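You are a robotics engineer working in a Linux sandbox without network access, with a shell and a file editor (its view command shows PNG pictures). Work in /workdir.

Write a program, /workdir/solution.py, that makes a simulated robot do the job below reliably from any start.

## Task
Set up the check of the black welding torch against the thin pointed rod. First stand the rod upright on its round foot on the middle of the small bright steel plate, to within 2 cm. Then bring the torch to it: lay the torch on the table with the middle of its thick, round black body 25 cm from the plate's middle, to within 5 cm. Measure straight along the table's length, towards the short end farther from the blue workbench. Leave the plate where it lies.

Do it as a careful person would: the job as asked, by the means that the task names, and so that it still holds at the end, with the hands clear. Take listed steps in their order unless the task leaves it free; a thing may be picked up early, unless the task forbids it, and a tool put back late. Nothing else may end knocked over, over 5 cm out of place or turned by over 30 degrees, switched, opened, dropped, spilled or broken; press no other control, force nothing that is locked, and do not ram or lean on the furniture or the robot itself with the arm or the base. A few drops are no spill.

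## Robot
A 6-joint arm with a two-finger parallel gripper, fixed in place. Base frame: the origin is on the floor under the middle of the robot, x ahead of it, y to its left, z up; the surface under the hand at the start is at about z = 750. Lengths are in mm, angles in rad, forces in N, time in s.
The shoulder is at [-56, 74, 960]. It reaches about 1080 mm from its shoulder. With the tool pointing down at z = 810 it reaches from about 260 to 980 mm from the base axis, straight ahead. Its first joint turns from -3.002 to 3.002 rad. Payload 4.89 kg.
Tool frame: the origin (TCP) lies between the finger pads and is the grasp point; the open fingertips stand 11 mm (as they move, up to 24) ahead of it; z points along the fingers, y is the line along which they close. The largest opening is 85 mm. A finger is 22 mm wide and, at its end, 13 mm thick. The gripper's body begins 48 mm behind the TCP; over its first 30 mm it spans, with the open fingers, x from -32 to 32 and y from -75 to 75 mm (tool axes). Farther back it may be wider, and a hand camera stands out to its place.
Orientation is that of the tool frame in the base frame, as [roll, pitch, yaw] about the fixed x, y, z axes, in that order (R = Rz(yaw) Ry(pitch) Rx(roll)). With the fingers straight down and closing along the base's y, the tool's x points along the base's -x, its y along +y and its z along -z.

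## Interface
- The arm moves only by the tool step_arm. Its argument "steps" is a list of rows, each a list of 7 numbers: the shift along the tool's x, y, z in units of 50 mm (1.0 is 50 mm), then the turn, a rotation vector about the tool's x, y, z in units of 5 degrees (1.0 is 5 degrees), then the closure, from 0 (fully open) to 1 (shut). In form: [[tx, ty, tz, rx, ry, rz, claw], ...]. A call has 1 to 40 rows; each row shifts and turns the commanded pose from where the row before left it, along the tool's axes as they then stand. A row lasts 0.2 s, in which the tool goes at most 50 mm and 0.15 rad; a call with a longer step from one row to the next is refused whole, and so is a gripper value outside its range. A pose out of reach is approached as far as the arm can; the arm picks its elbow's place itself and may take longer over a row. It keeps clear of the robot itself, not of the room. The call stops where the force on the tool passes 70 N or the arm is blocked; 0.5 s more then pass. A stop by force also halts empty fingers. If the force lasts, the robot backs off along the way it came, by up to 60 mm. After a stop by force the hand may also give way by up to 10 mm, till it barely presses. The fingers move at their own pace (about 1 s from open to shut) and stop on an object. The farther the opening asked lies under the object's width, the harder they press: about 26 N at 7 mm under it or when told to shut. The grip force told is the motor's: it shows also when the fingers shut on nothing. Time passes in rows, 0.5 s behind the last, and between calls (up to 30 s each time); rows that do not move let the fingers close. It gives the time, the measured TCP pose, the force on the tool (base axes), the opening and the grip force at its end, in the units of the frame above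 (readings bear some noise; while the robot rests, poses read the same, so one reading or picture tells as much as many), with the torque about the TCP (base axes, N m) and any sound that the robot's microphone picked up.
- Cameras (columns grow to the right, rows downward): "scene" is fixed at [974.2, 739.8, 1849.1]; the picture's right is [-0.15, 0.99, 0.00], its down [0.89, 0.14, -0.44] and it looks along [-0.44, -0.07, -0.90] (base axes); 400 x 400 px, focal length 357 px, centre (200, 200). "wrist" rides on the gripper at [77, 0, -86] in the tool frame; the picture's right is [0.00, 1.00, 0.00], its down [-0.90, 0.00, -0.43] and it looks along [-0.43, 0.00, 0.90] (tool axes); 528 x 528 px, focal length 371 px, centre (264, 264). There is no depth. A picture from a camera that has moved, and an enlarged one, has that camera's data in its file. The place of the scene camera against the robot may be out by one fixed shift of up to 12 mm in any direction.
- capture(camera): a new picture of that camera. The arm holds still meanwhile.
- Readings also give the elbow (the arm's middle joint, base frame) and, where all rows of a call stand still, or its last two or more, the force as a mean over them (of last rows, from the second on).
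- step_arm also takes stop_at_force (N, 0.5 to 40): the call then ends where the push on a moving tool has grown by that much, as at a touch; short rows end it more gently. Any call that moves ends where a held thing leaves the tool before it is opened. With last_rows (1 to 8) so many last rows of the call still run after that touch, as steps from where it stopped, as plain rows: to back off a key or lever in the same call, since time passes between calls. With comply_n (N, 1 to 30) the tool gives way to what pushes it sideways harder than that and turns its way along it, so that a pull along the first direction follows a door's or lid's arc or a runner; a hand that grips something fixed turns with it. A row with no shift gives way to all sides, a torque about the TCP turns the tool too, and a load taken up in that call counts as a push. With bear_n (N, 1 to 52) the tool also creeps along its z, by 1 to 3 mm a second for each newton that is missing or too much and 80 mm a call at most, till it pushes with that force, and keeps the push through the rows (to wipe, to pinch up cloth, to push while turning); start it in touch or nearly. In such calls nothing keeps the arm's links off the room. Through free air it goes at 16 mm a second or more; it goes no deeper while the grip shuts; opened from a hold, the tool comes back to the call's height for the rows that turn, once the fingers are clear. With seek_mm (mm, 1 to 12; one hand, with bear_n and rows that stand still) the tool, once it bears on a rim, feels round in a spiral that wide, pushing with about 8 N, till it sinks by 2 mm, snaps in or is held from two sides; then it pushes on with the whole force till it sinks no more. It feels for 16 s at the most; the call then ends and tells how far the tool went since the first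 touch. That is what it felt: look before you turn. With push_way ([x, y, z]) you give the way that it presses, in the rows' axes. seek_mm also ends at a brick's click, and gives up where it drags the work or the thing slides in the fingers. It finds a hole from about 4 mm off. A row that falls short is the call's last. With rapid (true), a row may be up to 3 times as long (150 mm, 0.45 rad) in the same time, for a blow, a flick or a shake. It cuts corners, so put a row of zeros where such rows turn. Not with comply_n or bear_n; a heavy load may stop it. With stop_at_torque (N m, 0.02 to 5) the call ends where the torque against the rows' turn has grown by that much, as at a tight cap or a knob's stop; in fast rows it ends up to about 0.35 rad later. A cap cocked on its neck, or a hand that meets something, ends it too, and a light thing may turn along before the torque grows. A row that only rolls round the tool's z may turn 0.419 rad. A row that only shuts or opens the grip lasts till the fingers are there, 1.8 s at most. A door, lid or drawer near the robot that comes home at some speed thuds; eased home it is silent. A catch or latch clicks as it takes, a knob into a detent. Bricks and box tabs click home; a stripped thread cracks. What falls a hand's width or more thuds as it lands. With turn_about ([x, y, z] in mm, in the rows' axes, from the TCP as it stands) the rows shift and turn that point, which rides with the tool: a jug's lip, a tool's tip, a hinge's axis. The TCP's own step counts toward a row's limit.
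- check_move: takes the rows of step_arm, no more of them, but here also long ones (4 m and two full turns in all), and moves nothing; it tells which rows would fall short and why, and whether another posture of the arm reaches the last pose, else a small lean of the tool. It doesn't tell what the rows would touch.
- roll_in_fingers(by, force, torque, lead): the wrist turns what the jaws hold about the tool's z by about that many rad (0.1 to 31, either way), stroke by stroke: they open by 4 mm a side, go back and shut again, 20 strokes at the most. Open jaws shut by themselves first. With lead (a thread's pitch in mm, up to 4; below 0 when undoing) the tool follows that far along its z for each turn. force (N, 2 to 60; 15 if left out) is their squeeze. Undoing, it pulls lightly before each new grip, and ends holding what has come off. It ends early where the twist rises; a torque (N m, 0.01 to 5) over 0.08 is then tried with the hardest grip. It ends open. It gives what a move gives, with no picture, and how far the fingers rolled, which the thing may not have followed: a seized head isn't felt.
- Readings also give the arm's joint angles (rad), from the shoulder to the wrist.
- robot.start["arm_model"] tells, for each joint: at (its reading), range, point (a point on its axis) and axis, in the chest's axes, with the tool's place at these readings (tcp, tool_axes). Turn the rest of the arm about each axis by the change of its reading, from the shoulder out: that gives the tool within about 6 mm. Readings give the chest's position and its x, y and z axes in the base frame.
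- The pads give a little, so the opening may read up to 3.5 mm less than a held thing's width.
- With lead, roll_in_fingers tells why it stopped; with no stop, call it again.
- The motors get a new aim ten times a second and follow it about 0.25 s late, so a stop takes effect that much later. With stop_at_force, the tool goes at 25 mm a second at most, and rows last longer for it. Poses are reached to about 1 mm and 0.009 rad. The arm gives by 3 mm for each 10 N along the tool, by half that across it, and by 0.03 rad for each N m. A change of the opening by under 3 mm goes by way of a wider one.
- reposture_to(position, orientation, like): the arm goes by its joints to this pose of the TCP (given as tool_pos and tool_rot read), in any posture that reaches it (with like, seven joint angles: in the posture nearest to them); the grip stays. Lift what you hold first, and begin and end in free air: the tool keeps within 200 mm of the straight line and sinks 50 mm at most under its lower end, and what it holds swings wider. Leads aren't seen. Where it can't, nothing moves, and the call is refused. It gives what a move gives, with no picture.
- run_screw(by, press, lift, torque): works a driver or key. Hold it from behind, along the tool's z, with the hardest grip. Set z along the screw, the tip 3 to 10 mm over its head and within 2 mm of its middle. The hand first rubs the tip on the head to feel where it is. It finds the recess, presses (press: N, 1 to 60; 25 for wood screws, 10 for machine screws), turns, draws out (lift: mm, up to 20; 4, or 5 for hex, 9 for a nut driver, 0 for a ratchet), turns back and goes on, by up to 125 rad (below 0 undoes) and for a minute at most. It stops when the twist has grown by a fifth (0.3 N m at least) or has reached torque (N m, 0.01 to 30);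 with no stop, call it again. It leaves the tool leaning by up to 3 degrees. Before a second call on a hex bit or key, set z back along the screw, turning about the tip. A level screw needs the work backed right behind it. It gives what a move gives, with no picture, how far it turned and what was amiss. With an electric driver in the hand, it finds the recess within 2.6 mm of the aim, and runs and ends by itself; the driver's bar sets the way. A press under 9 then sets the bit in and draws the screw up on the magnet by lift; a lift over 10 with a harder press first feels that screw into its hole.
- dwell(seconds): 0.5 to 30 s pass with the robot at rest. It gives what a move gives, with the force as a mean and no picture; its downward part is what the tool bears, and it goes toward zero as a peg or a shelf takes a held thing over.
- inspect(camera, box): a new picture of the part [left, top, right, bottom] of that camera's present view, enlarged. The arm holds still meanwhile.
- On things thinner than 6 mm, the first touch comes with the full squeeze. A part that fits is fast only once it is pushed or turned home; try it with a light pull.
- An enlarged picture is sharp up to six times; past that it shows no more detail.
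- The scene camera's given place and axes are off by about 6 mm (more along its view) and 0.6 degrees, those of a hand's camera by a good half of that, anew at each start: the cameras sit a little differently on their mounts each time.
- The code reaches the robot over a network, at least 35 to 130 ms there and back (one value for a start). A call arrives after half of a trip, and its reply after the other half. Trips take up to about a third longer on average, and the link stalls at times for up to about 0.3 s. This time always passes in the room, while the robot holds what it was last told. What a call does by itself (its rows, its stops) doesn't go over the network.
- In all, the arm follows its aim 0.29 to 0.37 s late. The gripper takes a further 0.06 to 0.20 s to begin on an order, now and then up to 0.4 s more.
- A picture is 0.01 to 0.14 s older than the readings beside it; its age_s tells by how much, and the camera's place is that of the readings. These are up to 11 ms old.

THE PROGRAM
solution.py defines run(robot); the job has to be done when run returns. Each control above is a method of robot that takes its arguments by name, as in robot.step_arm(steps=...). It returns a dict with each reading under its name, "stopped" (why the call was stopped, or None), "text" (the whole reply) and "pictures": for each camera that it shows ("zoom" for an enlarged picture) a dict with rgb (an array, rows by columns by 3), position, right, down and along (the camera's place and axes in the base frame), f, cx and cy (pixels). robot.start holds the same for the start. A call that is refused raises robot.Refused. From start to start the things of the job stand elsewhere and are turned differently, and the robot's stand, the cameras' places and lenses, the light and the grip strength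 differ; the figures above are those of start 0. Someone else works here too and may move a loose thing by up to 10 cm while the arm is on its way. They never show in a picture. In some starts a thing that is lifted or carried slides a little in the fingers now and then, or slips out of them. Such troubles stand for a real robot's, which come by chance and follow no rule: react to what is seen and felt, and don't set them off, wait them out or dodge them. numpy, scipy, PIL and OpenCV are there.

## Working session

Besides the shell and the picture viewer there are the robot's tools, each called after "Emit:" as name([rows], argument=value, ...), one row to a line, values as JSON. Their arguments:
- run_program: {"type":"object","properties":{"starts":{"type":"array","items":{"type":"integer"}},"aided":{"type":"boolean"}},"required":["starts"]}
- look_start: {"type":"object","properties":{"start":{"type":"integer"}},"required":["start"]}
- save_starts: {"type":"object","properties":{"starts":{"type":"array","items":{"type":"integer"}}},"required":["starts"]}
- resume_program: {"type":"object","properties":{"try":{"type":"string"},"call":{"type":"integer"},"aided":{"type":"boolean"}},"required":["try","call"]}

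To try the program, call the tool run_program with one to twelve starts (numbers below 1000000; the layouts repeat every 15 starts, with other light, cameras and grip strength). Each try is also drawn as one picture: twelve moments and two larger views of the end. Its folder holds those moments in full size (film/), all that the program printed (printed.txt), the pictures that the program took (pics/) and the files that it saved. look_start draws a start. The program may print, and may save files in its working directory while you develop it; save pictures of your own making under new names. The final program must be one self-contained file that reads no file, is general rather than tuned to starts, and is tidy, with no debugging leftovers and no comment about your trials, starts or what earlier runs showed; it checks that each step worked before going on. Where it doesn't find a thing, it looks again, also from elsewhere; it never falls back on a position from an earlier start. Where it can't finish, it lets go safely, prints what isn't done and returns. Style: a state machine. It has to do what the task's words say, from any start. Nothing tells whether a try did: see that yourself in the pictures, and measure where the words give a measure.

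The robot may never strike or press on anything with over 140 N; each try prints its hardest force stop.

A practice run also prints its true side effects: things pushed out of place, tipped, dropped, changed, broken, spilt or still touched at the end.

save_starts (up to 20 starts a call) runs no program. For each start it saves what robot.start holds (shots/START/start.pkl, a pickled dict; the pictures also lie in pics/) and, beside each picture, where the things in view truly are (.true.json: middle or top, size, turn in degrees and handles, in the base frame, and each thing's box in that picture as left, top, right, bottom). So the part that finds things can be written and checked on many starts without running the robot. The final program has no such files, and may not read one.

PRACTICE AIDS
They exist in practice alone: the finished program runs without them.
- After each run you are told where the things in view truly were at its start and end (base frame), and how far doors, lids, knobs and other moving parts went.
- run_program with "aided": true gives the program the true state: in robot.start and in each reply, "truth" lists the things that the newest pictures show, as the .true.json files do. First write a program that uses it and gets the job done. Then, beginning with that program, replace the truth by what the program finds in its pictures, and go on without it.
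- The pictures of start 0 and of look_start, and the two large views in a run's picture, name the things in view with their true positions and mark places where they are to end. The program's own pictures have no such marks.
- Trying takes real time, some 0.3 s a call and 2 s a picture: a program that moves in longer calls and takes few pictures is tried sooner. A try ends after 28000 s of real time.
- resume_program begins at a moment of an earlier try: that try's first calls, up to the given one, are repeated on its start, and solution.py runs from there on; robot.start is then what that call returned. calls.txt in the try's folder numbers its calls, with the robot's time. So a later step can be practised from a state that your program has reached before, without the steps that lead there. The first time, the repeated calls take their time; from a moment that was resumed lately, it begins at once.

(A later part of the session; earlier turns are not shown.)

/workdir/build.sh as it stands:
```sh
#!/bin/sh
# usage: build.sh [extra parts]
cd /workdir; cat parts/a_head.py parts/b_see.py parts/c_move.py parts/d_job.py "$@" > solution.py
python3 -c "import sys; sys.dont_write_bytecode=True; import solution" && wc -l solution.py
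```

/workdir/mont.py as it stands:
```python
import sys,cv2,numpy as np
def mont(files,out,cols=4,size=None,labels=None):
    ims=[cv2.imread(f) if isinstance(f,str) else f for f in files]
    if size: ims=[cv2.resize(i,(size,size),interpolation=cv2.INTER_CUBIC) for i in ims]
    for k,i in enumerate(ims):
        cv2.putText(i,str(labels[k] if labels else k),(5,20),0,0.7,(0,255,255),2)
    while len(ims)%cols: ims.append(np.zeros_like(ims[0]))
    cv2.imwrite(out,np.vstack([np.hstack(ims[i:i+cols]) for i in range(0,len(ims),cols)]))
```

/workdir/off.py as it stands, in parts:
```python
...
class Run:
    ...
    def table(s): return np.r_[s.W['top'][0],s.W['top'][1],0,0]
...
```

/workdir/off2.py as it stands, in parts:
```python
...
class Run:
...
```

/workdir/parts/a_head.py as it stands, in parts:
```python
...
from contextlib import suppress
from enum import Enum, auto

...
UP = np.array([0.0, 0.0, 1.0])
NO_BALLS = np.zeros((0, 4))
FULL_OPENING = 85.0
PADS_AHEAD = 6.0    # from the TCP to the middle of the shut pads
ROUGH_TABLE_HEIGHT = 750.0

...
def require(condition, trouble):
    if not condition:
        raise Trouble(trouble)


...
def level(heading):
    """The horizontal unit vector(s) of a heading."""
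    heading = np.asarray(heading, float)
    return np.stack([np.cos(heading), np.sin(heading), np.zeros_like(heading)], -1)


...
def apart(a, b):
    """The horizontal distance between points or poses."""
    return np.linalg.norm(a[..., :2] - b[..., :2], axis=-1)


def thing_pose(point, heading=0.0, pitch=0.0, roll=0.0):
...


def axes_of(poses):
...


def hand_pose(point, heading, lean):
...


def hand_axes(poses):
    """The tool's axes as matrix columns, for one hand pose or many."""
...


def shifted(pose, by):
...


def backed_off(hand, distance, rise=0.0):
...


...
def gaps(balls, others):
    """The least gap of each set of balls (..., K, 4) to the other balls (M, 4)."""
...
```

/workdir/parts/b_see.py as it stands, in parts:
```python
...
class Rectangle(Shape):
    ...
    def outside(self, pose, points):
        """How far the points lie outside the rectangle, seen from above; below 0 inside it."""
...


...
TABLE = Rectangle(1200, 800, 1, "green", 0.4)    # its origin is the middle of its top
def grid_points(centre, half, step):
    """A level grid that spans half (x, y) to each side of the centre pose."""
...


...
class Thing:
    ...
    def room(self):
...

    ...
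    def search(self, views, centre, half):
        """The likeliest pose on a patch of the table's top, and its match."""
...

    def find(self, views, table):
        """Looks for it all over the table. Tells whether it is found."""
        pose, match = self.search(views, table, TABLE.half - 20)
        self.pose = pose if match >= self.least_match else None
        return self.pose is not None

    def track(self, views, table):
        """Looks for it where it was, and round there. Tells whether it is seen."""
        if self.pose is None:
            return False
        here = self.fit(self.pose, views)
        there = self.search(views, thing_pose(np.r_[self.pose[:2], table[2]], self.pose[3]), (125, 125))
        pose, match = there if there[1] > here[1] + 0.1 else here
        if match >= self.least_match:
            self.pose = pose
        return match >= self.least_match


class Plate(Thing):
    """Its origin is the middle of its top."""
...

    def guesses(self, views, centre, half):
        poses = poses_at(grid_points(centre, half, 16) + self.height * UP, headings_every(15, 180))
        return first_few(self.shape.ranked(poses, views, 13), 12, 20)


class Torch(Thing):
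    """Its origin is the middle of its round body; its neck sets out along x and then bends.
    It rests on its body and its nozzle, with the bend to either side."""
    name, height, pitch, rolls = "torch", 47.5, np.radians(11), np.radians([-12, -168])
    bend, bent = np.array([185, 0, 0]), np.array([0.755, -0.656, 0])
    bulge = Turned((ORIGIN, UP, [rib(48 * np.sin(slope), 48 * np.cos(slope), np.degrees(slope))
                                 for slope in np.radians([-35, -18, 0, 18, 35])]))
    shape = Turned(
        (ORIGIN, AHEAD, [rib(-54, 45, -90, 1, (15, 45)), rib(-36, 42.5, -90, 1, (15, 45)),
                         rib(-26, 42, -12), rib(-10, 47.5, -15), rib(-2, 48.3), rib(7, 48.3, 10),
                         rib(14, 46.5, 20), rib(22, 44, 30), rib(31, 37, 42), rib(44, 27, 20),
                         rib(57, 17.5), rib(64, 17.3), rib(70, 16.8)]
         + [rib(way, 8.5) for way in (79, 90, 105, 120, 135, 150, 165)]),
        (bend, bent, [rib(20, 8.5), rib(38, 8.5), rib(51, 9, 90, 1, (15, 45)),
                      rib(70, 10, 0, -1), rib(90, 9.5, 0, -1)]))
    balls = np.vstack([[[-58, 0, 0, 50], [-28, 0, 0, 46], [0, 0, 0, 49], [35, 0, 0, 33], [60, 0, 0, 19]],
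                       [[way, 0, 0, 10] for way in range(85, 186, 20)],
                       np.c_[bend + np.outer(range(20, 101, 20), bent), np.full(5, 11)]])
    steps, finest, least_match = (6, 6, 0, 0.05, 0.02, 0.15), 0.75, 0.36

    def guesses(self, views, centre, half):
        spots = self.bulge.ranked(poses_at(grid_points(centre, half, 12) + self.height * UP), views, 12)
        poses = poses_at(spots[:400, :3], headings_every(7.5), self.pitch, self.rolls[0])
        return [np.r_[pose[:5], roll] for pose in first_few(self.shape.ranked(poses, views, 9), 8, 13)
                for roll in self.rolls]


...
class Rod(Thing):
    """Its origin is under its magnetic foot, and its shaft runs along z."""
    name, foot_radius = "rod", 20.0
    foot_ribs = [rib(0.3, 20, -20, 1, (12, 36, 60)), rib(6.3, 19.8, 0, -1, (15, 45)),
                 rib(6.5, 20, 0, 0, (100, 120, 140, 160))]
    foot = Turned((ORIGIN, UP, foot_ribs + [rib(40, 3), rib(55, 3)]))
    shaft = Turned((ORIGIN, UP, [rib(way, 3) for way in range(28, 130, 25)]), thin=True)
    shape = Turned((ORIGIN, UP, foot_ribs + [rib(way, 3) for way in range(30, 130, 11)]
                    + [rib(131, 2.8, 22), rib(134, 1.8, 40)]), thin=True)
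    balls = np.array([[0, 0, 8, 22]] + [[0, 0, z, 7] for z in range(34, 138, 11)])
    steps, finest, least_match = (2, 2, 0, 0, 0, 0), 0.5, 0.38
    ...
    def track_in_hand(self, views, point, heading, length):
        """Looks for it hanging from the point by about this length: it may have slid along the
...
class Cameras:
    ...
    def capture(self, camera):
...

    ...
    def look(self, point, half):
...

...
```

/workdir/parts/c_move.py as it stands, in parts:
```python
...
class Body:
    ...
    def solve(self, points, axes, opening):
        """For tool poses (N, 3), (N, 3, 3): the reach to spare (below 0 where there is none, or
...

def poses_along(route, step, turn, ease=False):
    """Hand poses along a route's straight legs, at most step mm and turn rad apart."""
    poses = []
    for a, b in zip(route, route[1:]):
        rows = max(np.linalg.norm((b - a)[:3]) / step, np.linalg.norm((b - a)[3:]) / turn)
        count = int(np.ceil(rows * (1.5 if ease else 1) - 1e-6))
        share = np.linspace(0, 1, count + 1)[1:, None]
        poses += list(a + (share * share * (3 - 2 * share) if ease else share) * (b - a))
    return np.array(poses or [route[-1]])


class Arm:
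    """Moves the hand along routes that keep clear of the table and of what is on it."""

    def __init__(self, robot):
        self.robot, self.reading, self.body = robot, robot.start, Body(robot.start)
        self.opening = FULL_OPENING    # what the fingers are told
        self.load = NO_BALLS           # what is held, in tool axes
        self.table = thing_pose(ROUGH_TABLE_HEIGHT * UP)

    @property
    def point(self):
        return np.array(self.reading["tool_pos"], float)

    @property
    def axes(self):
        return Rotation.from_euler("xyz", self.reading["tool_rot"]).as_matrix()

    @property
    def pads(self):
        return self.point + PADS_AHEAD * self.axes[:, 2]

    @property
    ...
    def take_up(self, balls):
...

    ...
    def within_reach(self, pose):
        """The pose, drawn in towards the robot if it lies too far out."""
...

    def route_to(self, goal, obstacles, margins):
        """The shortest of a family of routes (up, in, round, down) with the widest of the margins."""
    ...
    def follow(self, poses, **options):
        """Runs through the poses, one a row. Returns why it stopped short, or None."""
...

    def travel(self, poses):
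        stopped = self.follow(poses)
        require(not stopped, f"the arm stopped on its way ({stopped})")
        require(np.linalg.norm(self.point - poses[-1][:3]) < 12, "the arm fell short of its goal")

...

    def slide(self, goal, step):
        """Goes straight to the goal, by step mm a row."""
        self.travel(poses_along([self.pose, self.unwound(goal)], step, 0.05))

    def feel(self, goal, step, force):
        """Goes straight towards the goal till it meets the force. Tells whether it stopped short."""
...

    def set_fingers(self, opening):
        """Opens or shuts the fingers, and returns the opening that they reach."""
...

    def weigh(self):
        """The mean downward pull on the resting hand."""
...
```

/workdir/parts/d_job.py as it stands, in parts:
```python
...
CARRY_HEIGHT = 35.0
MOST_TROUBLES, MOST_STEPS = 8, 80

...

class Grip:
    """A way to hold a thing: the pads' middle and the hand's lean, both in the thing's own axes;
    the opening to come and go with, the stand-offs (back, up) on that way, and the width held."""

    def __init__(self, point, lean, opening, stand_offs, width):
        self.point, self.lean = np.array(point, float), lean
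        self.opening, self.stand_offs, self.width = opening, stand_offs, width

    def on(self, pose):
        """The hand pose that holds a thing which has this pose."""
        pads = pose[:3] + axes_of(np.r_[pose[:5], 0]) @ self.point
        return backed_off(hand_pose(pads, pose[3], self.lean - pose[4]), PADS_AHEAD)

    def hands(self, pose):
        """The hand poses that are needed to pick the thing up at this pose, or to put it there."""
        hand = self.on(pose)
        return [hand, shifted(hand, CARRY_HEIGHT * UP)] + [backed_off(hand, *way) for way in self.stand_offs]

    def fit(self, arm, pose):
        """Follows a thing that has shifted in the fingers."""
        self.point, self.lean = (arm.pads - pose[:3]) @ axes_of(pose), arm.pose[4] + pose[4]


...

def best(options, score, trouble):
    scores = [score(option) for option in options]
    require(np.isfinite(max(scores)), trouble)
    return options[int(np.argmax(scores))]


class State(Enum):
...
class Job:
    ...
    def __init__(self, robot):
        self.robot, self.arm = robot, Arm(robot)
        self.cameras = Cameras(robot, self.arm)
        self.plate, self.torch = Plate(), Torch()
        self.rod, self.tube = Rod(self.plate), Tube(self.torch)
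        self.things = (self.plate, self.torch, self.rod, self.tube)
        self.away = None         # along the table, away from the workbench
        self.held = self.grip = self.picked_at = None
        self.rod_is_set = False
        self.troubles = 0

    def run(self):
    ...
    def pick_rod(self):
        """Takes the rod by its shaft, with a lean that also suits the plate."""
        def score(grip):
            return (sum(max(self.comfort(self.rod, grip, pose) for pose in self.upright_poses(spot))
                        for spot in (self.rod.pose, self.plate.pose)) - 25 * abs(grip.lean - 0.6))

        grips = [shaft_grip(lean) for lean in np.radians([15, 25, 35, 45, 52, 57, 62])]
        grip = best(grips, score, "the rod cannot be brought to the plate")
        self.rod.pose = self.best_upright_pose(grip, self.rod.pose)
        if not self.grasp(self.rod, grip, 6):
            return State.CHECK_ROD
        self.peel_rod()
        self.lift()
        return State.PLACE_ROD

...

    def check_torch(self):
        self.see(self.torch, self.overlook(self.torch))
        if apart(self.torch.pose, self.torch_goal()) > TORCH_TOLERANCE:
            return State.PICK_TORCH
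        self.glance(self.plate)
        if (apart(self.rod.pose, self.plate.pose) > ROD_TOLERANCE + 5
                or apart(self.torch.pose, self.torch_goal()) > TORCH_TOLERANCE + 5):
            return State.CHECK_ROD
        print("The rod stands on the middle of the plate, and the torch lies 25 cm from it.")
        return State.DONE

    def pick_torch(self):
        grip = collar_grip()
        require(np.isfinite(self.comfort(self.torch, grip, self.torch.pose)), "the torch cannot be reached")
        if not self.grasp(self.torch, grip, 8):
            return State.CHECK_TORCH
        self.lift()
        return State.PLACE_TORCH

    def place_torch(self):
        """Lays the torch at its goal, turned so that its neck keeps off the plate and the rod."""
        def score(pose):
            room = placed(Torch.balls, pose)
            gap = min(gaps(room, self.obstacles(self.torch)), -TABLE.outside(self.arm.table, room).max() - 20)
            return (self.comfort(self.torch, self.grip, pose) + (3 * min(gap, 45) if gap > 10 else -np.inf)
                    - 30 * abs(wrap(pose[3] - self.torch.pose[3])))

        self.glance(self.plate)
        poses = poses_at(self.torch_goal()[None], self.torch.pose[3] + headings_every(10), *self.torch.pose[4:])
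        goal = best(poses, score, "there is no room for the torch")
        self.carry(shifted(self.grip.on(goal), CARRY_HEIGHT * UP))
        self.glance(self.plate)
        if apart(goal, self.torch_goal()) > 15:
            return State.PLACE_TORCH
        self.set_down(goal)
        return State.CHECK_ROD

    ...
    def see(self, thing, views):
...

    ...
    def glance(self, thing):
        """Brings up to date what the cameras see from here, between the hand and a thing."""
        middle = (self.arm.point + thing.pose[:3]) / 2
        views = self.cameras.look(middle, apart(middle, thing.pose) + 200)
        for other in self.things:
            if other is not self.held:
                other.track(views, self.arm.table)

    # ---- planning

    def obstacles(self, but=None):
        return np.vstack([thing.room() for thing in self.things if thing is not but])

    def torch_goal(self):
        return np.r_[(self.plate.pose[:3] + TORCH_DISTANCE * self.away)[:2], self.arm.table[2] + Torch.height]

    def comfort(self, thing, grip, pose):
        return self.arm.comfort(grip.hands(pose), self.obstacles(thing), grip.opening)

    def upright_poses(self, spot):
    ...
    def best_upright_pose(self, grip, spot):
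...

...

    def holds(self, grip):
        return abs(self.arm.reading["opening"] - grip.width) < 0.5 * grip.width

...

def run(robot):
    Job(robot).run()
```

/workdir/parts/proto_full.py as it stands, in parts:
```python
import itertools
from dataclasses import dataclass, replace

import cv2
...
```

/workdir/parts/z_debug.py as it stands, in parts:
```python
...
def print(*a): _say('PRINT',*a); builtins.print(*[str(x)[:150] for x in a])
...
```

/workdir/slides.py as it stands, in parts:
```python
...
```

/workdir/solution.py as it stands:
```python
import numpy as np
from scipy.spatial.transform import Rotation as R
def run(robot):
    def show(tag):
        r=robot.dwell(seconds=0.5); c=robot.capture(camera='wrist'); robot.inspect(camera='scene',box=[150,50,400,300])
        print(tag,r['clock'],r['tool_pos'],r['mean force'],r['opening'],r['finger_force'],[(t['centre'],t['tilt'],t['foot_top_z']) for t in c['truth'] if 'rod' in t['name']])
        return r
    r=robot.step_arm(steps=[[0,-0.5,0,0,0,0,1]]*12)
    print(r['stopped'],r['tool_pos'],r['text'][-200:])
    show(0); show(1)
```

```bash
cd /workdir && python3 - <<'EOF'
s=open('parts/b_see.py').read()
s=s.replace('''    name, height, pitch, rolls = "torch", 47.5, np.radians(11), np.radians([-12, -168])''','''    name, weight, height = "torch", 12.8, 47.5
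    pitch, rolls = np.radians(11.5), np.radians([-14, -166])''')
s=s.replace('''(6, 6, 0, 0.05, 0.02, 0.15), 0.75, 0.36''','''(6, 6, 0, 0.05, 0, 0), 0.75, 0.33''')
s=s.replace('''    name, foot_radius = "rod", 20.0''','''    name, weight, foot_radius = "rod", 1.0, 20.0''')
s=s.replace('''    def find(self, views, table):
        """Looks for it all over the table. Tells whether it is found."""
        pose, match = self.search(views, table, TABLE.half - 20)
        self.pose = pose if match >= self.least_match else None
        return self.pose is not None
''','''    def accept(self, pose, match):
        if match >= self.least_match:
            self.pose = pose
        return match >= self.least_match

    def find(self, views, table):
        """Looks for it all over the table. Tells whether it is seen."""
        return self.accept(*self.search(views, table, TABLE.half - 20))
''')
s=s.replace('''        pose, match = there if there[1] > here[1] + 0.1 else here
        if match >= self.least_match:
            self.pose = pose
        return match >= self.least_match
''','''        return self.accept(*(there if there[1] > here[1] + 0.1 else here))
''')
open('parts/b_see.py','w').write(s)

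h=open('parts/a_head.py').read()
h=h.replace('PADS_AHEAD = 6.0    # from the TCP to the middle of the shut pads\n','')
open('parts/a_head.py','w').write(h)

m=open('parts/c_move.py').read()
m=m.replace('''    @property
    def pads(self):
        return self.point + PADS_AHEAD * self.axes[:, 2]

''','')
a=m.index('    def travel('); b=m.index('    def slide(')
m=m[:a]+'''    def travel(self, poses, **options):
        stopped = self.follow(poses, **options)
        require(not stopped, f"the arm did not get there ({stopped})")
        require(np.linalg.norm(self.point - poses[-1][:3]) < 12, "the arm fell short of its goal")

    def go(self, goal, obstacles):
        """Takes the empty hand to the goal, wide of the obstacles."""
        self.travel(poses_along(self.route_to(goal, obstacles, (100, 50, 20)), 45, 0.12))

    def carry(self, goal, obstacles, force):
        """Takes the load to the goal, low and slowly. Stops where it drags or bumps with this force."""
        self.travel(poses_along(self.route_to(goal, obstacles, (45, 20)), 20, 0.06), stop_at_force=force)

'''+m[b:]
m=m.replace('''def poses_along(route, step, turn, ease=False):''','''def poses_along(route, step, turn):''')
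m=m.replace('''        count = int(np.ceil(rows * (1.5 if ease else 1) - 1e-6))
        share = np.linspace(0, 1, count + 1)[1:, None]
        poses += list(a + (share * share * (3 - 2 * share) if ease else share) * (b - a))
''','''        poses += list(np.linspace(a, b, int(np.ceil(rows - 1e-6)) + 1)[1:])
''')
open('parts/c_move.py','w').write(m)

j=open('parts/d_job.py').read()
a=j.index('class Grip:'); b=j.index('def best(')
j=j[:a]+'''@dataclass
class Grip:
    """A way to hold a thing."""
    point: np.ndarray     # where it is held, in its own axes
    lean: float           # of the hand, likewise
    depth: float          # how far that point lies ahead of the TCP
    width: float          # what the fingers shut on
    opening: float        # the fingers' opening to come and go with
    stand_offs: tuple     # the stops on that way, each (back, up)
    touch: float          # the force that tells of a touch

    def on(self, pose):
        """The hand pose that holds a thing which has this pose."""
        return backed_off(hand_pose(pose[:3] + axes_of(pose) @ self.point, pose[3], self.lean - pose[4]), self.depth)

    def hands(self, pose):
        """The hand poses that are needed to pick the thing up at this pose, or to put it there."""
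        hand = self.on(pose)
        return [hand, shifted(hand, CARRY_HEIGHT * UP)] + [backed_off(hand, *way) for way in self.stand_offs]


def shaft_grip(lean):
    return Grip(92 * UP, lean, depth=6, width=6, opening=45, stand_offs=((120, 0), (55, 0)), touch=4)


def collar_grip():
    return Grip(np.array([76.5, 0, 0]), np.radians(-42.5), depth=-2.5, width=35, opening=62,
                stand_offs=((80, 120), (25, 75)), touch=8)


'''+j[b:]
j=j.replace('MOST_TROUBLES, MOST_STEPS = 8, 80','MOST_TROUBLES, MOST_STEPS = 10, 100')
a=j.index('        if not self.grasp(self.rod, grip, 6):'); b=j.index('    def check_torch(')
j=j[:a]+'''        if not self.grasp(self.rod, grip):
            return State.CHECK_ROD
        self.peel_rod()
        self.lift()
        return State.PLACE_ROD

    def place_rod(self):
        """Stops short of the plate to see it and the rod in the hand, then stands the rod on it."""
        self.refit_grip(self.glance(self.plate))
        for short, height in ((115, CARRY_HEIGHT - Plate.height), (0, 20)):
            goal = self.best_upright_pose(self.grip, self.plate.pose)
            self.carry(shifted(goal, height * UP - short * level(goal[3])))
            views = self.cameras.look(self.plate.pose, 230)
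            self.see(self.plate, views)
            self.refit_grip(views)
        if apart(goal, self.plate.pose) > 15:
            return State.PLACE_ROD
        self.carry(np.r_[self.plate.pose[:3] + 15 * UP, goal[3:]])
        self.set_down()
        return State.CHECK_ROD

'''+j[b:]
j=j.replace('self.grasp(self.torch, grip, 8)','self.grasp(self.torch, grip)')
j=j.replace('''        self.carry(shifted(self.grip.on(goal), CARRY_HEIGHT * UP))
        self.glance(self.plate)
        if apart(goal, self.torch_goal()) > 15:
            return State.PLACE_TORCH
        self.set_down(goal)
''','''        self.carry(shifted(goal, CARRY_HEIGHT * UP))
        self.glance(self.plate)
        if apart(goal, self.torch_goal()) > 15:
            return State.PLACE_TORCH
        self.set_down()
''')
j=j.replace('''                other.track(views, self.arm.table)

''','''                other.track(views, self.arm.table)
        return views

    def refit_grip(self, views):
        """Follows the rod where it has slid or swung in the fingers."""
        arm, grip, rod = self.arm, self.grip, self.rod
        point = arm.point + grip.depth * arm.axes[:, 2]
        if rod.track_in_hand(views, point, arm.pose[3], np.linalg.norm(grip.point)):
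            grip.point, grip.lean = (point - rod.pose[:3]) @ axes_of(rod.pose), arm.pose[4] + rod.pose[4]
            arm.take_up(rod.room())
            require(grip.point[2] < 118, "the rod hangs by its tip")

''')
a=j.index('    def holds('); b=j.index('def run(robot)')
j=j[:a]+'''    def holds(self):
        return abs(self.arm.reading["opening"] - self.grip.width) < 0.5 * self.grip.width

    def grasp(self, thing, grip):
        """Closes in on a thing by stages and grips it. Returns False if it moves away meanwhile."""
        arm, planned = self.arm, thing.pose
        far, near = grip.stand_offs
        arm.opening = FULL_OPENING
        arm.go(backed_off(grip.on(planned), *far), self.obstacles())
        self.see(thing, self.cameras.look(planned, 180))
        if apart(thing.pose, planned) > 15:
            return False
        arm.opening, planned, hand = grip.opening, thing.pose, grip.on(thing.pose)
        arm.slide(backed_off(hand, *near), 20)
        if thing.track(self.cameras.look(planned, 180), arm.table) and apart(thing.pose, planned) > 10:
            arm.slide(backed_off(hand, *far), 20)
            return False
        thing.pose = planned
        require(not arm.feel(hand, 5, grip.touch), f"the hand met something on its way to the {thing.name}")
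        arm.set_fingers(0)
        self.held, self.grip, self.pick_height = thing, grip, hand[2]
        require(self.holds(), f"the fingers missed the {thing.name}")
        arm.take_up(thing.room())
        return True

    def peel_rod(self):
        """The foot clings to steel too hard for a straight pull: tips it over its rim first."""
        rim = self.rod.pose[:3] + Rod.foot_radius * level(self.rod.pose[3])
        tipped = [thing_pose(rim + 0.3 * degrees * UP, self.rod.pose[3], np.radians(degrees)) for degrees in range(1, 8)]
        self.arm.travel([self.grip.on(shifted(pose, -Rod.foot_radius * axes_of(pose)[:, 0])) for pose in tipped])

    def lift(self):
        thing = self.held
        self.arm.slide(shifted(self.grip.on(thing.pose), CARRY_HEIGHT * UP), 7)
        require(abs(self.arm.weigh() - thing.weight) < 3 and self.holds(), f"the {thing.name} does not hang free")

    def carry(self, pose):
        """Brings the held thing to this pose."""
        self.arm.carry(self.grip.on(pose), self.obstacles(self.held), self.grip.touch)
        require(self.holds(), f"the {self.held.name} slipped out")

    def set_down(self):
        """Lowers what is held till its weight is borne, lets go and draws the hand back."""
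        arm, grip, thing = self.arm, self.grip, self.held
        if self.holds():
            arm.feel(shifted(arm.pose, (self.pick_height - 20 - arm.point[2]) * UP), 1.5, grip.touch)
            for _ in range(12):
                if arm.weigh() < 1.5:
                    break
                arm.slide(shifted(arm.pose, -2 * UP), 1)
        arm.set_fingers(grip.opening)
        hand, self.held, arm.load = arm.pose, None, NO_BALLS
        thing.pose = grip.thing_in(hand, thing.pose)
        for way in reversed(grip.stand_offs):
            arm.slide(backed_off(hand, *way), 15)

    def let_go(self):
        """Sets down what is held, and lifts the hand clear of the things."""
        arm = self.arm
        arm.weigh()
        if self.held:
            self.set_down()
        rise = arm.table[2] + 260 - arm.point[2]
        if rise > 0:
            arm.slide(arm.within_reach(backed_off(arm.pose, 25, rise)), 15)


'''+j[b:]
j=j.replace('self.held = self.grip = self.picked_at = None','self.held = self.grip = self.pick_height = None')
j=j.replace('''        thing.pose = grip.thing_in(hand, thing.pose)
''','''        thing.pose = thing.resting(grip.origin(hand), hand[3], arm.table)
''')
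j=j.replace('''    def hands(self, pose):''','''    def origin(self, hand):
        """Where the thing's origin is when the hand holds it from this pose."""
        return backed_off(hand, -self.depth)[:3] - axes_of(np.r_[hand[:4], self.lean - hand[4], 0]) @ self.point

    def hands(self, pose):''')
open('parts/d_job.py','w').write(j)

s=open('parts/b_see.py').read()
s=s.replace('''    def guesses(self, views, centre, half):
        spots = self.bulge''','''    def resting(self, point, heading, table):
        return thing_pose(np.r_[point[:2], table[2] + self.height], heading, self.pitch, self.pose[5])

    def guesses(self, views, centre, half):
        spots = self.bulge''')
s=s.replace('''    def guesses(self, views, centre, half):
        points = grid_points(centre, half, 3.5)
        points[Plate.shape.outside(self.plate.pose, points) < 0] += Plate.height * UP
''','''    def floor(self, points, height):
        """The points, put on the table's top at this height, or on the plate."""
        on_plate = Plate.shape.outside(self.plate.pose, points) < 0
        return points * [1, 1, 0] + (height + Plate.height * on_plate)[..., None] * UP

    def resting(self, point, heading, table):
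        return thing_pose(self.floor(point, table[2]), heading)

    def guesses(self, views, centre, half):
        points = self.floor(grid_points(centre, half, 3.5), centre[2])
''')
open('parts/b_see.py','w').write(s)
h=open('parts/a_head.py').read()
h=h.replace('from enum import','from dataclasses import dataclass\nfrom enum import')
open('parts/a_head.py','w').write(h)
EOF
./build.sh parts/z_debug.py
```

```text
1175 solution.py
```

Emit:
run_program(starts=[23,28,24,18], aided=true)

```text
start 23: the program ran to its end; ended at 224 s after 116 calls; force stops 0; side effects: none; picture: runs/019_start23/film.png
truly, at the start (base frame, mm): thin pointed rod middle [398.0, 85.0, 819.0], turned -137.0 degrees; bright test plate middle [415.0, 578.0, 755.0], turned -90.0 degrees; welding torch middle [819.0, -114.0, 789.0], turned -19.0 degrees; welding table top top [600.0, 250.0, 750.0], turned -90.0 degrees; tube offcut middle [265.0, 100.0, 800.0], turned -90.0 degrees; gas nozzle middle [774.0, 41.0, 761.0], turned -19.0 degrees
truly, at the end (base frame, mm): thin pointed rod middle [384.0, 205.0, 819.0], turned -151.0 degrees; bright test plate middle [415.0, 578.0, 755.0], turned -90.0 degrees; welding torch middle [819.0, -114.0, 789.0], turned -19.0 degrees; welding table top top [600.0, 250.0, 750.0], turned -90.0 degrees; tube offcut middle [265.0, 100.0, 800.0], turned -90.0 degrees
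PLACE_ROD: the arm did not get there (stopped in row 7: the force on the tool changed by as much as was asked; the commanded pose now lies on the row'
PLACE_ROD: the rod hangs by its tip
PICK_ROD: the arm fell short of its goal
RECOVER: the arm fell short of its goal
RECOVER: the arm fell short of its goal
RECOVER: the arm fell short of its goal
RECOVER: the arm fell short of its goal
RECOVER: the arm fell short of its goal
RECOVER: the arm fell short of its goal
RECOVER: the arm fell short of its goal
RECOVER: the arm fell short of its goal
Not done: standing the rod on the middle of the plate.
Not done: laying the torch 25 cm from the plate.
23 states; 0 BAD; cpu 81

start 28: the program ran to its end; ended at 168 s after 83 calls; force stops 0; side effects: none; picture: runs/019_start28/film.png
truly, at the start (base frame, mm): thin pointed rod middle [301.0, 694.0, 819.0], turned -85.0 degrees; bright test plate middle [194.0, 854.0, 755.0], turned -45.0 degrees; welding torch middle [660.0, 569.0, 789.0], turned 26.0 degrees; welding table top top [247.0, 672.0, 750.0], turned -45.0 degrees; gas nozzle middle [518.0, 647.0, 761.0], turned 26.0 degrees; tube offcut middle [125.0, 412.0, 800.0], turned -45.0 degrees
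truly, at the end (base frame, mm): thin pointed rod middle [194.0, 853.0, 829.0], turned -76.0 degrees; bright test plate middle [194.0, 851.0, 755.0], turned -45.0 degrees; welding torch middle [285.0, 698.0, 789.0], turned 55.0 degrees; welding table top top [247.0, 672.0, 750.0], turned -45.0 degrees; tube offcut middle [125.0, 412.0, 800.0], turned -45.0 degrees; gas nozzle middle [123.0, 697.0, 761.0], turned 55.0 degrees
The rod stands on the middle of the plate, and the torch lies 25 cm from it.
11 states; 0 BAD; cpu 44

start 24: the program ran to its end; ended at 174 s after 85 calls; force stops 0; side effects: none; picture: runs/019_start24/film.png
truly, at the start (base frame, mm): thin pointed rod middle [384.0, 759.0, 819.0], turned 77.0 degrees; bright test plate middle [248.0, 984.0, 755.0], turned -45.0 degrees; welding torch middle [660.0, 569.0, 789.0], turned 26.0 degrees; welding table top top [247.0, 672.0, 750.0], turned -45.0 degrees; tube offcut middle [140.0, 352.0, 800.0], turned -45.0 degrees; gas nozzle middle [518.0, 647.0, 761.0], turned 26.0 degrees
truly, at the end (base frame, mm): thin pointed rod middle [247.0, 983.0, 829.0], turned 93.0 degrees; bright test plate middle [248.0, 983.0, 755.0], turned -45.0 degrees; welding torch middle [338.0, 828.0, 789.0], turned 56.0 degrees; welding table top top [247.0, 672.0, 750.0], turned -45.0 degrees; gas nozzle middle [177.0, 825.0, 761.0], turned 56.0 degrees
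The rod stands on the middle of the plate, and the torch lies 25 cm from it.
11 states; 0 BAD; cpu 45

start 18: the program ran to its end; ended at 254 s after 122 calls; force stops 0; side effects: none; picture: runs/019_start18/film.png
truly, at the start (base frame, mm): thin pointed rod middle [358.0, 625.0, 819.0], turned 21.0 degrees; bright test plate middle [160.0, 1049.0, 755.0], turned -45.0 degrees; welding torch middle [695.0, 534.0, 789.0], turned 26.0 degrees; welding table top top [283.0, 636.0, 750.0], turned -45.0 degrees; gas nozzle middle [553.0, 612.0, 761.0], turned 26.0 degrees
truly, at the end (base frame, mm): thin pointed rod middle [159.0, 1050.0, 829.0], turned 34.0 degrees; bright test plate middle [160.0, 1049.0, 755.0], turned -45.0 degrees; welding torch middle [251.0, 893.0, 789.0], turned 55.0 degrees; welding table top top [283.0, 636.0, 750.0], turned -45.0 degrees; gas nozzle middle [89.0, 894.0, 761.0], turned 55.0 degrees
PLACE_ROD: the arm did not get there (stopped in row 4: the force on the tool changed by as much as was asked; the commanded pose now lies on the row'
The rod stands on the middle of the plate, and the torch lies 25 cm from it.
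16 states; 0 BAD; cpu 67
```

```bash
cd /workdir && awk '/STATE pick_rod/{p=1} p' runs/019_start23/out.txt | grep -v "rows .* open 85\|find \|table\|track tube\|track torch" | cut -c1-175 | head -90; grep -n "open 85" runs/019_start23/out.txt | tail -12 | cut -c1-150; echo; awk '/STATE pick_rod/{p=1} /STATE survey/{if(p)exit} p' runs/019_start18/out.txt | cut -c1-175; python3 slides.py 'runs/019*'
```

```text
STATE pick_rod
  track rod True m=[0.76 0.76] [398.  87. 750. 104.   0.   0.] err [ 0.  2. -0.] tilt 0/0 0.3s
    #24 t=53.4 rows 4 -> [407.4, 53.4, 892.3] open 45.1 F [-0.1, -0.5, -0.1] 
  track rod True m=[0.71 0.71] [398.  87. 750. 104.   0.   0.] err [ 0.  2. -0.] tilt 0/0 0.3s
    #27 t=57.3 rows 12 -> [399.6, 83.6, 847.1] open 45.1 F [0.3, -0.1, 0.0] 
    #28 t=59.0 rows 1 -> [398.5, 83.5, 847.0] open 6.0 F [-3.2, -1.3, -0.5] 
    #29 t=61.1 rows 7 -> [397.4, 95.2, 850.0] open 5.4 F [0.2, -0.6, -0.7] 
    #30 t=62.8 rows 5 -> [399.2, 83.9, 882.1] open 5.4 F [0.8, 1.2, -0.8] 
    #31 weigh 1.1 z 882.1 open 5.4
STATE place_rod
  track plate True m=[0.66 0.66] [416. 580. 760.  90.   0.   0.] err [ 1.  2. -0.] 0.2s
  track_in_hand rod True m=[0.76] [399.  89. 784. 104.  -1.   0.] err [ 0.  3. -1.] tilt -1/0 0.4s
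    #34 t=73.0 rows 20 -> [384.1, 206.3, 882.7] open 5.7 F [-0.4, 0.3, 0.4] stopped in row 7: the force on the tool changed by as much as was asked; the commanded pose now lie
PRINT PLACE_ROD: the arm did not get there (stopped in row 7: the force on the tool changed by as much as was asked; the commanded pose now lies on the row's line, as far alon
STATE recover
    #35 weigh -0.2 z 882.7 open 5.7
    #36 t=75.7 rows 38 -> [383.9, 206.4, 882.6] open 5.7 F [0.2, -0.3, 0.2] stopped in row 3: the force on the tool changed by as much as was asked; the commanded pose now lie
    #37 weigh -0.1 z 882.6 open 5.7
    #38 t=78.6 rows 1 -> [384.8, 205.9, 882.3] open 44.8 F [-0.2, 0.1, 0.2] 
    #39 t=80.1 rows 4 -> [385.0, 174.9, 927.6] open 44.8 F [0.2, 0.1, -0.6] 
    #40 t=81.8 rows 5 -> [384.5, 137.1, 980.8] open 44.8 F [-0.5, -1.1, 0.7] 
    #41 t=83.3 rows 4 -> [385.5, 123.1, 1030.1] open 44.8 F [0.3, -0.6, -1.2] 
STATE survey
    #42 t=90.7 rows 27 -> [551.6, 148.1, 1189.8] open 84.8 F [0.2, 0.1, -0.1] 
    #45 t=94.2 rows 12 -> [430.2, 67.0, 1190.3] open 84.8 F [-0.7, 0.4, -0.7] 
    #48 t=96.7 rows 6 -> [431.7, 298.5, 1188.0] open 84.8 F [0.8, -0.3, 0.4] 
    #51 t=99.2 rows 6 -> [431.4, 526.7, 1189.7] open 84.8 F [-0.3, 0.5, -0.2] 
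    #54 t=102.7 rows 12 -> [552.1, 297.4, 1190.2] open 84.8 F [-0.2, 0.4, 0.3] 
STATE check_rod
    #57 t=125.5 rows 10 -> [356.8, 178.2, 1066.9] open 84.8 F [-0.7, 0.2, 0.3] 
  track plate False m=[0.08 0.24] [416. 580. 759.  90.   0.   0.] err [ 1.  2. -1.] 0.1s
  track rod True m=[0.61 0.61] [384. 204. 749.  90.   0.   0.] err [-0.  2. -1.] tilt 0/0 0.2s
STATE pick_rod
    #60 t=129.3 rows 9 -> [387.5, 133.7, 943.9] open 84.8 F [-0.5, -0.3, -0.9] 
  track rod True m=[0.74 0.74] [384. 204. 749.  92.   0.   0.] err [ 0.  2. -1.] tilt 0/0 0.3s
    #63 t=131.5 rows 4 -> [384.9, 168.6, 891.4] open 44.6 F [1.1, -0.3, -0.4] 
  track rod True m=[0.6 0.6] [384. 205. 749.  92.   0.   0.] err [-0.  3. -1.] tilt 0/0 0.3s
    #66 t=135.3 rows 12 -> [385.0, 199.7, 846.0] open 44.6 F [-0.3, -0.4, 0.6] 
    #67 t=137.0 rows 1 -> [383.9, 199.9, 845.9] open 5.5 F [-2.0, 0.5, 0.8] 
    #68 t=139.1 rows 7 -> [384.8, 212.8, 850.9] open 5.5 F [-0.6, -0.5, -1.0] 
    #69 t=140.9 rows 5 -> [384.9, 199.6, 881.3] open 5.8 F [0.4, -0.6, 0.0] 
    #70 weigh 1.1 z 881.0 open 5.8
STATE place_rod
  track plate True m=[0.67 0.67] [416. 580. 759.  90.   0.   0.] err [ 1.  2. -1.] 0.1s
  track_in_hand rod True m=[0.72] [385. 207. 752.  92.  -2.   0.] err [1. 1. 0.] tilt -2/1 0.2s
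PRINT PLACE_ROD: the rod hangs by its tip
STATE recover
    #73 weigh 0.7 z 881.0 open 5.8
    #74 t=147.4 rows 37 -> [384.8, 200.1, 878.5] open 5.8 F [-0.3, -0.6, 0.2] stopped in row 4: the force on the tool changed by as much as was asked; the commanded pose now l
    #75 weigh 0.2 z 878.5 open 5.8
    #76 t=150.3 rows 1 -> [384.8, 200.1, 878.5] open 44.8 F [-1.5, 1.4, 0.7] 
    #77 t=151.8 rows 4 -> [385.7, 168.9, 923.8] open 44.8 F [-0.1, -0.4, 0.2] 
    #78 t=153.5 rows 5 -> [387.8, 131.7, 976.9] open 44.8 F [-0.1, 0.3, -0.8] 
    #79 t=155.0 rows 4 -> [387.7, 116.4, 1029.6] open 44.8 F [-0.8, -0.6, -0.2] 
STATE survey
    #80 t=162.4 rows 27 -> [605.4, 29.5, 1188.9] open 84.8 F [-0.3, 0.2, -0.4] 
    #83 t=166.0 rows 12 -> [485.6, -48.6, 1189.5] open 84.8 F [0.0, -0.1, -0.3] 
    #86 t=168.3 rows 6 -> [486.7, 180.5, 1188.7] open 84.8 F [-1.0, -0.2, 0.2] 
    #89 t=171.5 rows 6 -> [487.8, 409.6, 1189.7] open 84.8 F [0.3, -0.1, 0.0] 
    #92 t=175.9 rows 12 -> [605.3, 182.1, 1190.5] open 84.8 F [-0.1, 0.5, -0.7] 
STATE check_rod
    #95 t=199.6 rows 12 -> [282.1, 176.2, 1045.8] open 84.8 F [-0.2, 0.4, -0.7] 
  track plate True m=[0.67 0.67] [416. 578. 760.  90.   0.   0.] err [ 1.  0. -0.] 0.1s
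  track rod True m=[0.64 0.64] [384. 206. 750.  90.   0.   0.] err [ 0.  1. -0.] tilt 0/0 0.2s
STATE pick_rod
    #98 t=202.3 rows 7 -> [304.7, 215.1, 984.9] open 84.8 F [1.2, -0.3, 0.0] 
PRINT PICK_ROD: the arm fell short of its goal
STATE recover
    #99 weigh 0.0 z 984.9 open 84.8
    #100 t=205.5 rows 4 -> [304.7, 215.1, 984.9] open 84.8 F [0.6, 0.5, 0.2] 
PRINT RECOVER: the arm fell short of its goal
STATE recover
    #101 weigh -0.1 z 984.9 open 84.8
    #102 t=207.8 rows 4 -> [304.3, 214.2, 986.0] open 84.8 F [0.5, 1.0, 0.4] 
PRINT RECOVER: the arm fell short of its goal
STATE recover
    #103 weigh 0.1 z 986.0 open 84.8
    #104 t=210.1 rows 4 -> [304.4, 214.3, 986.0] open 84.8 F [-0.6, -0.3, -0.5] 
PRINT RECOVER: the arm fell short of its goal
STATE recover
    #105 weigh -0.1 z 986.0 open 84.8
    #106 t=212.4 rows 4 -> [304.4, 214.3, 986.0] open 84.8 F [-0.4, -0.9, 0.0] 
PRINT RECOVER: the arm fell short of its goal
STATE recover
    #107 weigh -0.1 z 986.0 open 84.8
    #108 t=214.7 rows 4 -> [304.4, 214.3, 986.0] open 84.8 F [-0.6, -0.9, 0.3] 
PRINT RECOVER: the arm fell short of its goal
STATE recover
    #109 weigh 0.0 z 986.0 open 84.8
    #110 t=217.0 rows 4 -> [304.3, 214.3, 986.0] open 84.8 F [-0.2, 0.5, 0.6] 
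4:    #3 t=5.7 rows 15 -> [599.8, 100.1, 1190.0] open 85.2 F [0.0, -0.5, 0.0] 
5:    #6 t=9.2 rows 12 -> [479.2, 20.2, 1189.7] open 85.2 F [0.1, 0.4, 0.1] 
6:    #9 t=11.7 rows 6 -> [481.3, 251.2, 1189.2] open 85.2 F [-0.1, 0.0, -0.4] 
7:    #12 t=14.9 rows 6 -> [481.2, 478.4, 1187.9] open 85.2 F [-0.1, -0.2, -0.1] 
8:    #15 t=18.4 rows 12 -> [599.0, 249.2, 1191.9] open 85.2 F [0.4, -0.9, 0.1] 
17:    #18 t=44.2 rows 14 -> [361.6, 79.0, 1067.1] open 85.2 F [-1.3, -0.4, -0.2] 
21:    #21 t=51.1 rows 15 -> [415.6, 16.4, 944.9] open 85.2 F [-0.3, -0.2, -0.1] 

STATE pick_rod
    #21 t=46.2 rows 7 -> [335.2, 521.5, 912.1] open 85.3 F [0.7, -1.0, -0.7] 
  track rod True m=[0.67 0.67] [357. 627. 749.  80.   0.   0.] err [-1.  2. -1.] tilt 0/0 0.4s
    #24 t=48.6 rows 4 -> [349.1, 577.4, 872.7] open 45.4 F [-1.0, -0.7, -0.3] 
  track rod True m=[0.7 0.7] [358. 627. 749.  80.   0.   0.] err [-0.  2. -1.] tilt 0/0 0.3s
    #27 t=52.3 rows 11 -> [357.4, 622.1, 842.9] open 45.4 F [-0.3, -0.6, -0.2] 
    #28 t=54.0 rows 1 -> [357.3, 622.1, 843.0] open 5.4 F [-0.5, 0.2, -0.3] 
    #29 t=56.2 rows 7 -> [358.3, 632.7, 850.3] open 5.4 F [0.0, -0.2, -0.7] 
    #30 t=57.9 rows 5 -> [357.0, 623.2, 879.7] open 5.4 F [0.2, 0.2, -0.5] 
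    #31 weigh 1.0 z 879.4 open 5.4
STATE place_rod
  track plate True m=[0.7 0.7] [ 163. 1050.  759.  135.    0.    0.] err [ 3.  1. -1.] 0.1s
  track torch True m=[0.45 0.45] [758. 470. 797. 158.  12. -14.] err [ 0.  1. -1.] 1deg 1.6s
  track tube True m=[0.62 0.62] [135. 406. 749.   0.   0.   0.] err [ 2.  2. -1.] 0.0s
  track_in_hand rod True m=[0.52] [358. 631. 785.  79.  -2.   0.] err [ 1.  3. -1.] tilt -2/1 0.3s
    #34 t=65.2 rows 35 -> [334.7, 573.7, 878.9] open 6.0 F [-0.1, 0.6, -0.9] stopped in row 4: the force on the tool changed by as much as was asked; the commanded pose now li
PRINT PLACE_ROD: the arm did not get there (stopped in row 4: the force on the tool changed by as much as was asked; the commanded pose now lies on the row's line, as far alon
STATE recover
    #35 weigh -2.3 z 878.9 open 6.0
    #36 t=67.9 rows 37 -> [334.5, 573.5, 878.9] open 6.0 F [1.6, 0.4, -0.3] stopped in row 4: the force on the tool changed by as much as was asked; the commanded pose now lie
    #37 weigh -0.1 z 879.1 open 6.0
    #38 t=70.9 rows 1 -> [333.8, 573.2, 879.1] open 44.9 F [0.3, -0.5, -0.2] 
    #39 t=72.5 rows 4 -> [324.6, 526.8, 907.8] open 44.9 F [0.2, -0.5, 0.5] 
    #40 t=74.2 rows 5 -> [315.2, 474.7, 943.9] open 44.9 F [-0.6, -0.2, -0.4] 
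    #41 t=76.2 rows 6 -> [313.2, 454.1, 1023.5] open 44.9 F [-0.2, -0.2, 0.1] 
019_start18  30.9 r[19  0 16]z36/1 r[19  0 17]z36/1 r[19  1 17]z38/1 r[19 -1 17]z30/0 t[  4 -36 -10]z36/89 t[  4 -36 -11]z36/88 t[  3 -36 -10]z36/89 t[  3 -36 -10]z36/90
019_start23  42.5 r[15  0 24]z35/0 r[31  1 52]z2/1
019_start24  26.8 r[16  0 21]z37/1 r[21  0 26]z28/1 r[20  0 26]z29/1 t[  4 -34 -12]z36/88 t[  3 -34 -12]z35/88 t[  4 -35 -12]z35/88 t[  3 -35 -12]z34/88
019_start28  21.1 r[14  0 25]z35/6 r[15  0 25]z34/2 r[15  0 24]z30/2 t[  4 -35  -9]z37/87 t[  4 -35  -9]z34/88
```

```bash
cd /workdir && cat > parts/t_stuck.py <<'EOF'
def run(robot):
    import pickle
    np.set_printoptions(suppress=True,precision=2)
    arm=Arm(robot); print(arm.pose, robot.start['joint angles']); print(robot.start['text'][-700:])
    r=robot.check_move(steps=[[0,0,-0.5,0,0,0,0]]); print(r['text'][-500:])
    r=robot.step_arm(steps=[[0,0,0,0,0,0,0]]); print(r['text'][-900:])
    r=robot.step_arm(steps=[[0,0,-0.3,0,0,0,0]]); print(r['text'][-900:])
    r=robot.step_arm(steps=[[-0.3,0,0,0,0,0,0]]); print(r['text'][-900:])
    robot.capture(camera='scene')
EOF
./build.sh parts/t_stuck.py
```

```text
1108 solution.py
```

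Emit:
resume_program(try="019_start23", call=98)

```text
start 23: the program ran to its end; ended at 205 s after 5 calls; force stops 0; side effects: none; picture: runs/020_start23/film.png
truly, at the start (base frame, mm): thin pointed rod middle [398.0, 85.0, 819.0], turned -137.0 degrees; bright test plate middle [415.0, 578.0, 755.0], turned -90.0 degrees; welding torch middle [819.0, -114.0, 789.0], turned -19.0 degrees; welding table top top [600.0, 250.0, 750.0], turned -90.0 degrees; tube offcut middle [265.0, 100.0, 800.0], turned -90.0 degrees; gas nozzle middle [774.0, 41.0, 761.0], turned -19.0 degrees
truly, at the end (base frame, mm): thin pointed rod middle [385.0, 202.0, 819.0], turned -144.0 degrees; bright test plate middle [415.0, 578.0, 755.0], turned -90.0 degrees; welding torch middle [819.0, -114.0, 789.0], turned -19.0 degrees; welding table top top [600.0, 250.0, 750.0], turned -90.0 degrees; tube offcut middle [265.0, 100.0, 800.0], turned -90.0 degrees
[306.2  213.8  982.2   -0.2    0.48] [0.532, -0.515, 0.0, 2.534, 2.391, 1.885, 0.668]
clock: 202.4
tool_pos: [306.2, 213.8, 982.2]
tool_rot: [3.142, 0.484, 2.944]
wrist_force: [-0.1, -0.5, 0.2]
ft_torque: [-0.02, -0.01, 0.0]
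opening: 84.7
finger_force: 0.1
joint angles: [0.532, -0.515, 0.0, 2.534, 2.391, 1.885, 0.668]
elbow: [-123.8, -102.1, 1333.1]
out of reach, approached as far as the arm can: row 5 (row 5: the arm would meet the robot's body; short by 10.0 mm and 0.07 rad)
joints allow a turn about the tool's z of: [2.269, -3.665]
chest position: [0.0, 0.0, 960.0]
chest axes: [[1.0, 0.0, 0.0001], [0.0, 1.0, 0.0], [-0.0001, 0.0, 1.0]]
would fall short: row 1 (row 1: the arm would meet the robot's body; short by 25.0 mm and 0.0 rad; no clear posture reaches the last pose from here; it does with the tool turned by [0.052, 0.262, 0.0] rad about the base axes)
clock: 203.4
tool_pos: [306.3, 213.7, 982.2]
tool_rot: [3.14, 0.484, 2.946]
wrist_force: [0.2, 0.0, -0.8]
mean force: [0.02, 0.02, 0.13]
ft_torque: [-0.01, 0.02, 0.01]
opening: 84.7
finger_force: 0.1
joint angles: [0.532, -0.517, 0.0, 2.534, 2.393, 1.883, 0.667]
elbow: [-123.8, -102.1, 1333.1]
joints allow a turn about the tool's z of: [2.269, -3.665]
chest position: [0.0, 0.0, 960.0]
chest axes: [[1.0, 0.0, 0.0], [0.0, 1.0, 0.0], [0.0, 0.0, 1.0]]
clock: 204.3
tool_pos: [306.3, 213.7, 982.2]
tool_rot: [3.14, 0.484, 2.946]
wrist_force: [0.1, 0.3, 1.1]
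ft_torque: [0.03, 0.0, 0.02]
opening: 84.7
finger_force: 0.1
joint angles: [0.532, -0.517, 0.0, 2.534, 2.393, 1.883, 0.667]
elbow: [-123.8, -102.1, 1333.1]
out of reach, approached as far as the arm can: row 1 (row 1: the arm would meet the robot's body; short by 15.0 mm and 0.0 rad)
joints allow a turn about the tool's z of: [2.269, -3.665]
chest position: [0.0, 0.0, 960.0]
chest axes: [[1.0, 0.0, 0.0], [0.0, 1.0, 0.0], [0.0, 0.0, 1.0]]
clock: 205.2
tool_pos: [320.1, 211.3, 988.9]
tool_rot: [-3.141, 0.482, 2.946]
wrist_force: [-0.4, -0.2, -0.5]
ft_torque: [0.01, 0.01, -0.01]
opening: 84.7
finger_force: 0.0
joint angles: [0.494, -0.504, 0.0, 2.512, 2.391, 1.869, 0.63]
elbow: [-125.2, -90.4, 1333.1]
joints allow a turn about the tool's z of: [2.269, -3.665]
chest position: [0.0, 0.0, 960.0]
chest axes: [[1.0, 0.0, 0.0], [0.0, 1.0, 0.0], [0.0, 0.0, 1.0]]
```

```bash
cd /workdir && cat > t5.py <<'EOF'
from off2 import *
r=Run('runs/019_start23'); b=r.arm.body
for p in ([306.2,213.8,982.2,-0.2,0.48],):
    p=np.array([p]); sp,hand,arm=b.solve(p[:,:3],hand_axes(p),85); hand,arm=hand[0],arm[0]
    print(np.c_[arm,[gaps(a[None],b.stand) for a in arm]]); print('hand-stand',[round(gaps(a[None],b.stand)) for a in hand]); print('hand-upper',[round(gaps(a[None],arm[-7:])) for a in hand]); print('hand-fore',[round(gaps(a[None],arm[6:13])) for a in hand])
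    print('wrist-upper',[round(gaps(a[None],arm[-7:])) for a in arm[:6]])
print(b.stand)
EOF
python3 t5.py; python3 -c "
import cv2,glob
from mont import mont
f=sorted(glob.glob('runs/020_start23/pics/*scene.png'))[-1]; im=cv2.imread(f); g=cv2.imread('runs/020_start23/film.png')
mont([im,g[600:1000,120:520]],'v/a.png',cols=2,size=700)"
```

```text
[[ 196.69  236.   1196.83   52.    209.2 ]
 [ 183.11  238.75 1223.44   50.    226.24]
 [ 116.35  188.68 1160.73   52.    129.19]
 [  92.24  174.48 1149.9    50.    109.9 ]
 [ 151.87  128.36 1160.73   50.    105.37]
 [ 191.96   60.31 1160.73   55.     92.67]
 [-120.3  -106.19 1329.9    68.    256.99]
 [ -77.14  -80.77 1305.94   64.46  216.34]
 [ -33.98  -55.35 1281.97   60.92  179.03]
 [   9.17  -29.94 1258.01   57.38  146.41]
 [  52.33   -4.52 1234.04   53.83  120.35]
 [  95.49   20.9  1210.07   50.29  103.15]
 [ 138.65   46.32 1186.11   46.75   97.09]
 [  -7.99  115.45  960.     72.    -38.02]
 [ -38.04   97.75 1021.65   72.    -20.45]
 [ -68.09   80.05 1083.3    72.     22.98]
 [ -98.14   62.35 1144.95   72.     79.21]
 [-128.19   44.65 1206.6    72.    141.41]
 [-158.24   26.95 1268.25   72.    206.65]
 [-188.29    9.25 1329.9    72.    273.61]]
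hand-stand [241, 245, 248, 227, 178, 171, 157, 149, 179, 177, 184, 194, 173, 151]
hand-upper [272, 266, 259, 236, 226, 217, 203, 187, 199, 193, 196, 198, 174, 142]
hand-fore [287, 275, 261, 220, 226, 209, 183, 148, 166, 141, 125, 109, 167, 177]
wrist-upper [200, 207, 103, 76, 115, 144]
[[  60.    0.  960.  100.]
 [  60.    0.  860.  100.]
 [-105. -105.  770.   85.]
 [-105.    0.  770.   85.]
 [-105.  105.  770.   85.]
 [   0. -105.  770.   85.]
 [   0.    0.  770.   85.]
 [   0.  105.  770.   85.]
 [ 105. -105.  770.   85.]
 [ 105.    0.  770.   85.]
 [ 105.  105.  770.   85.]]
```

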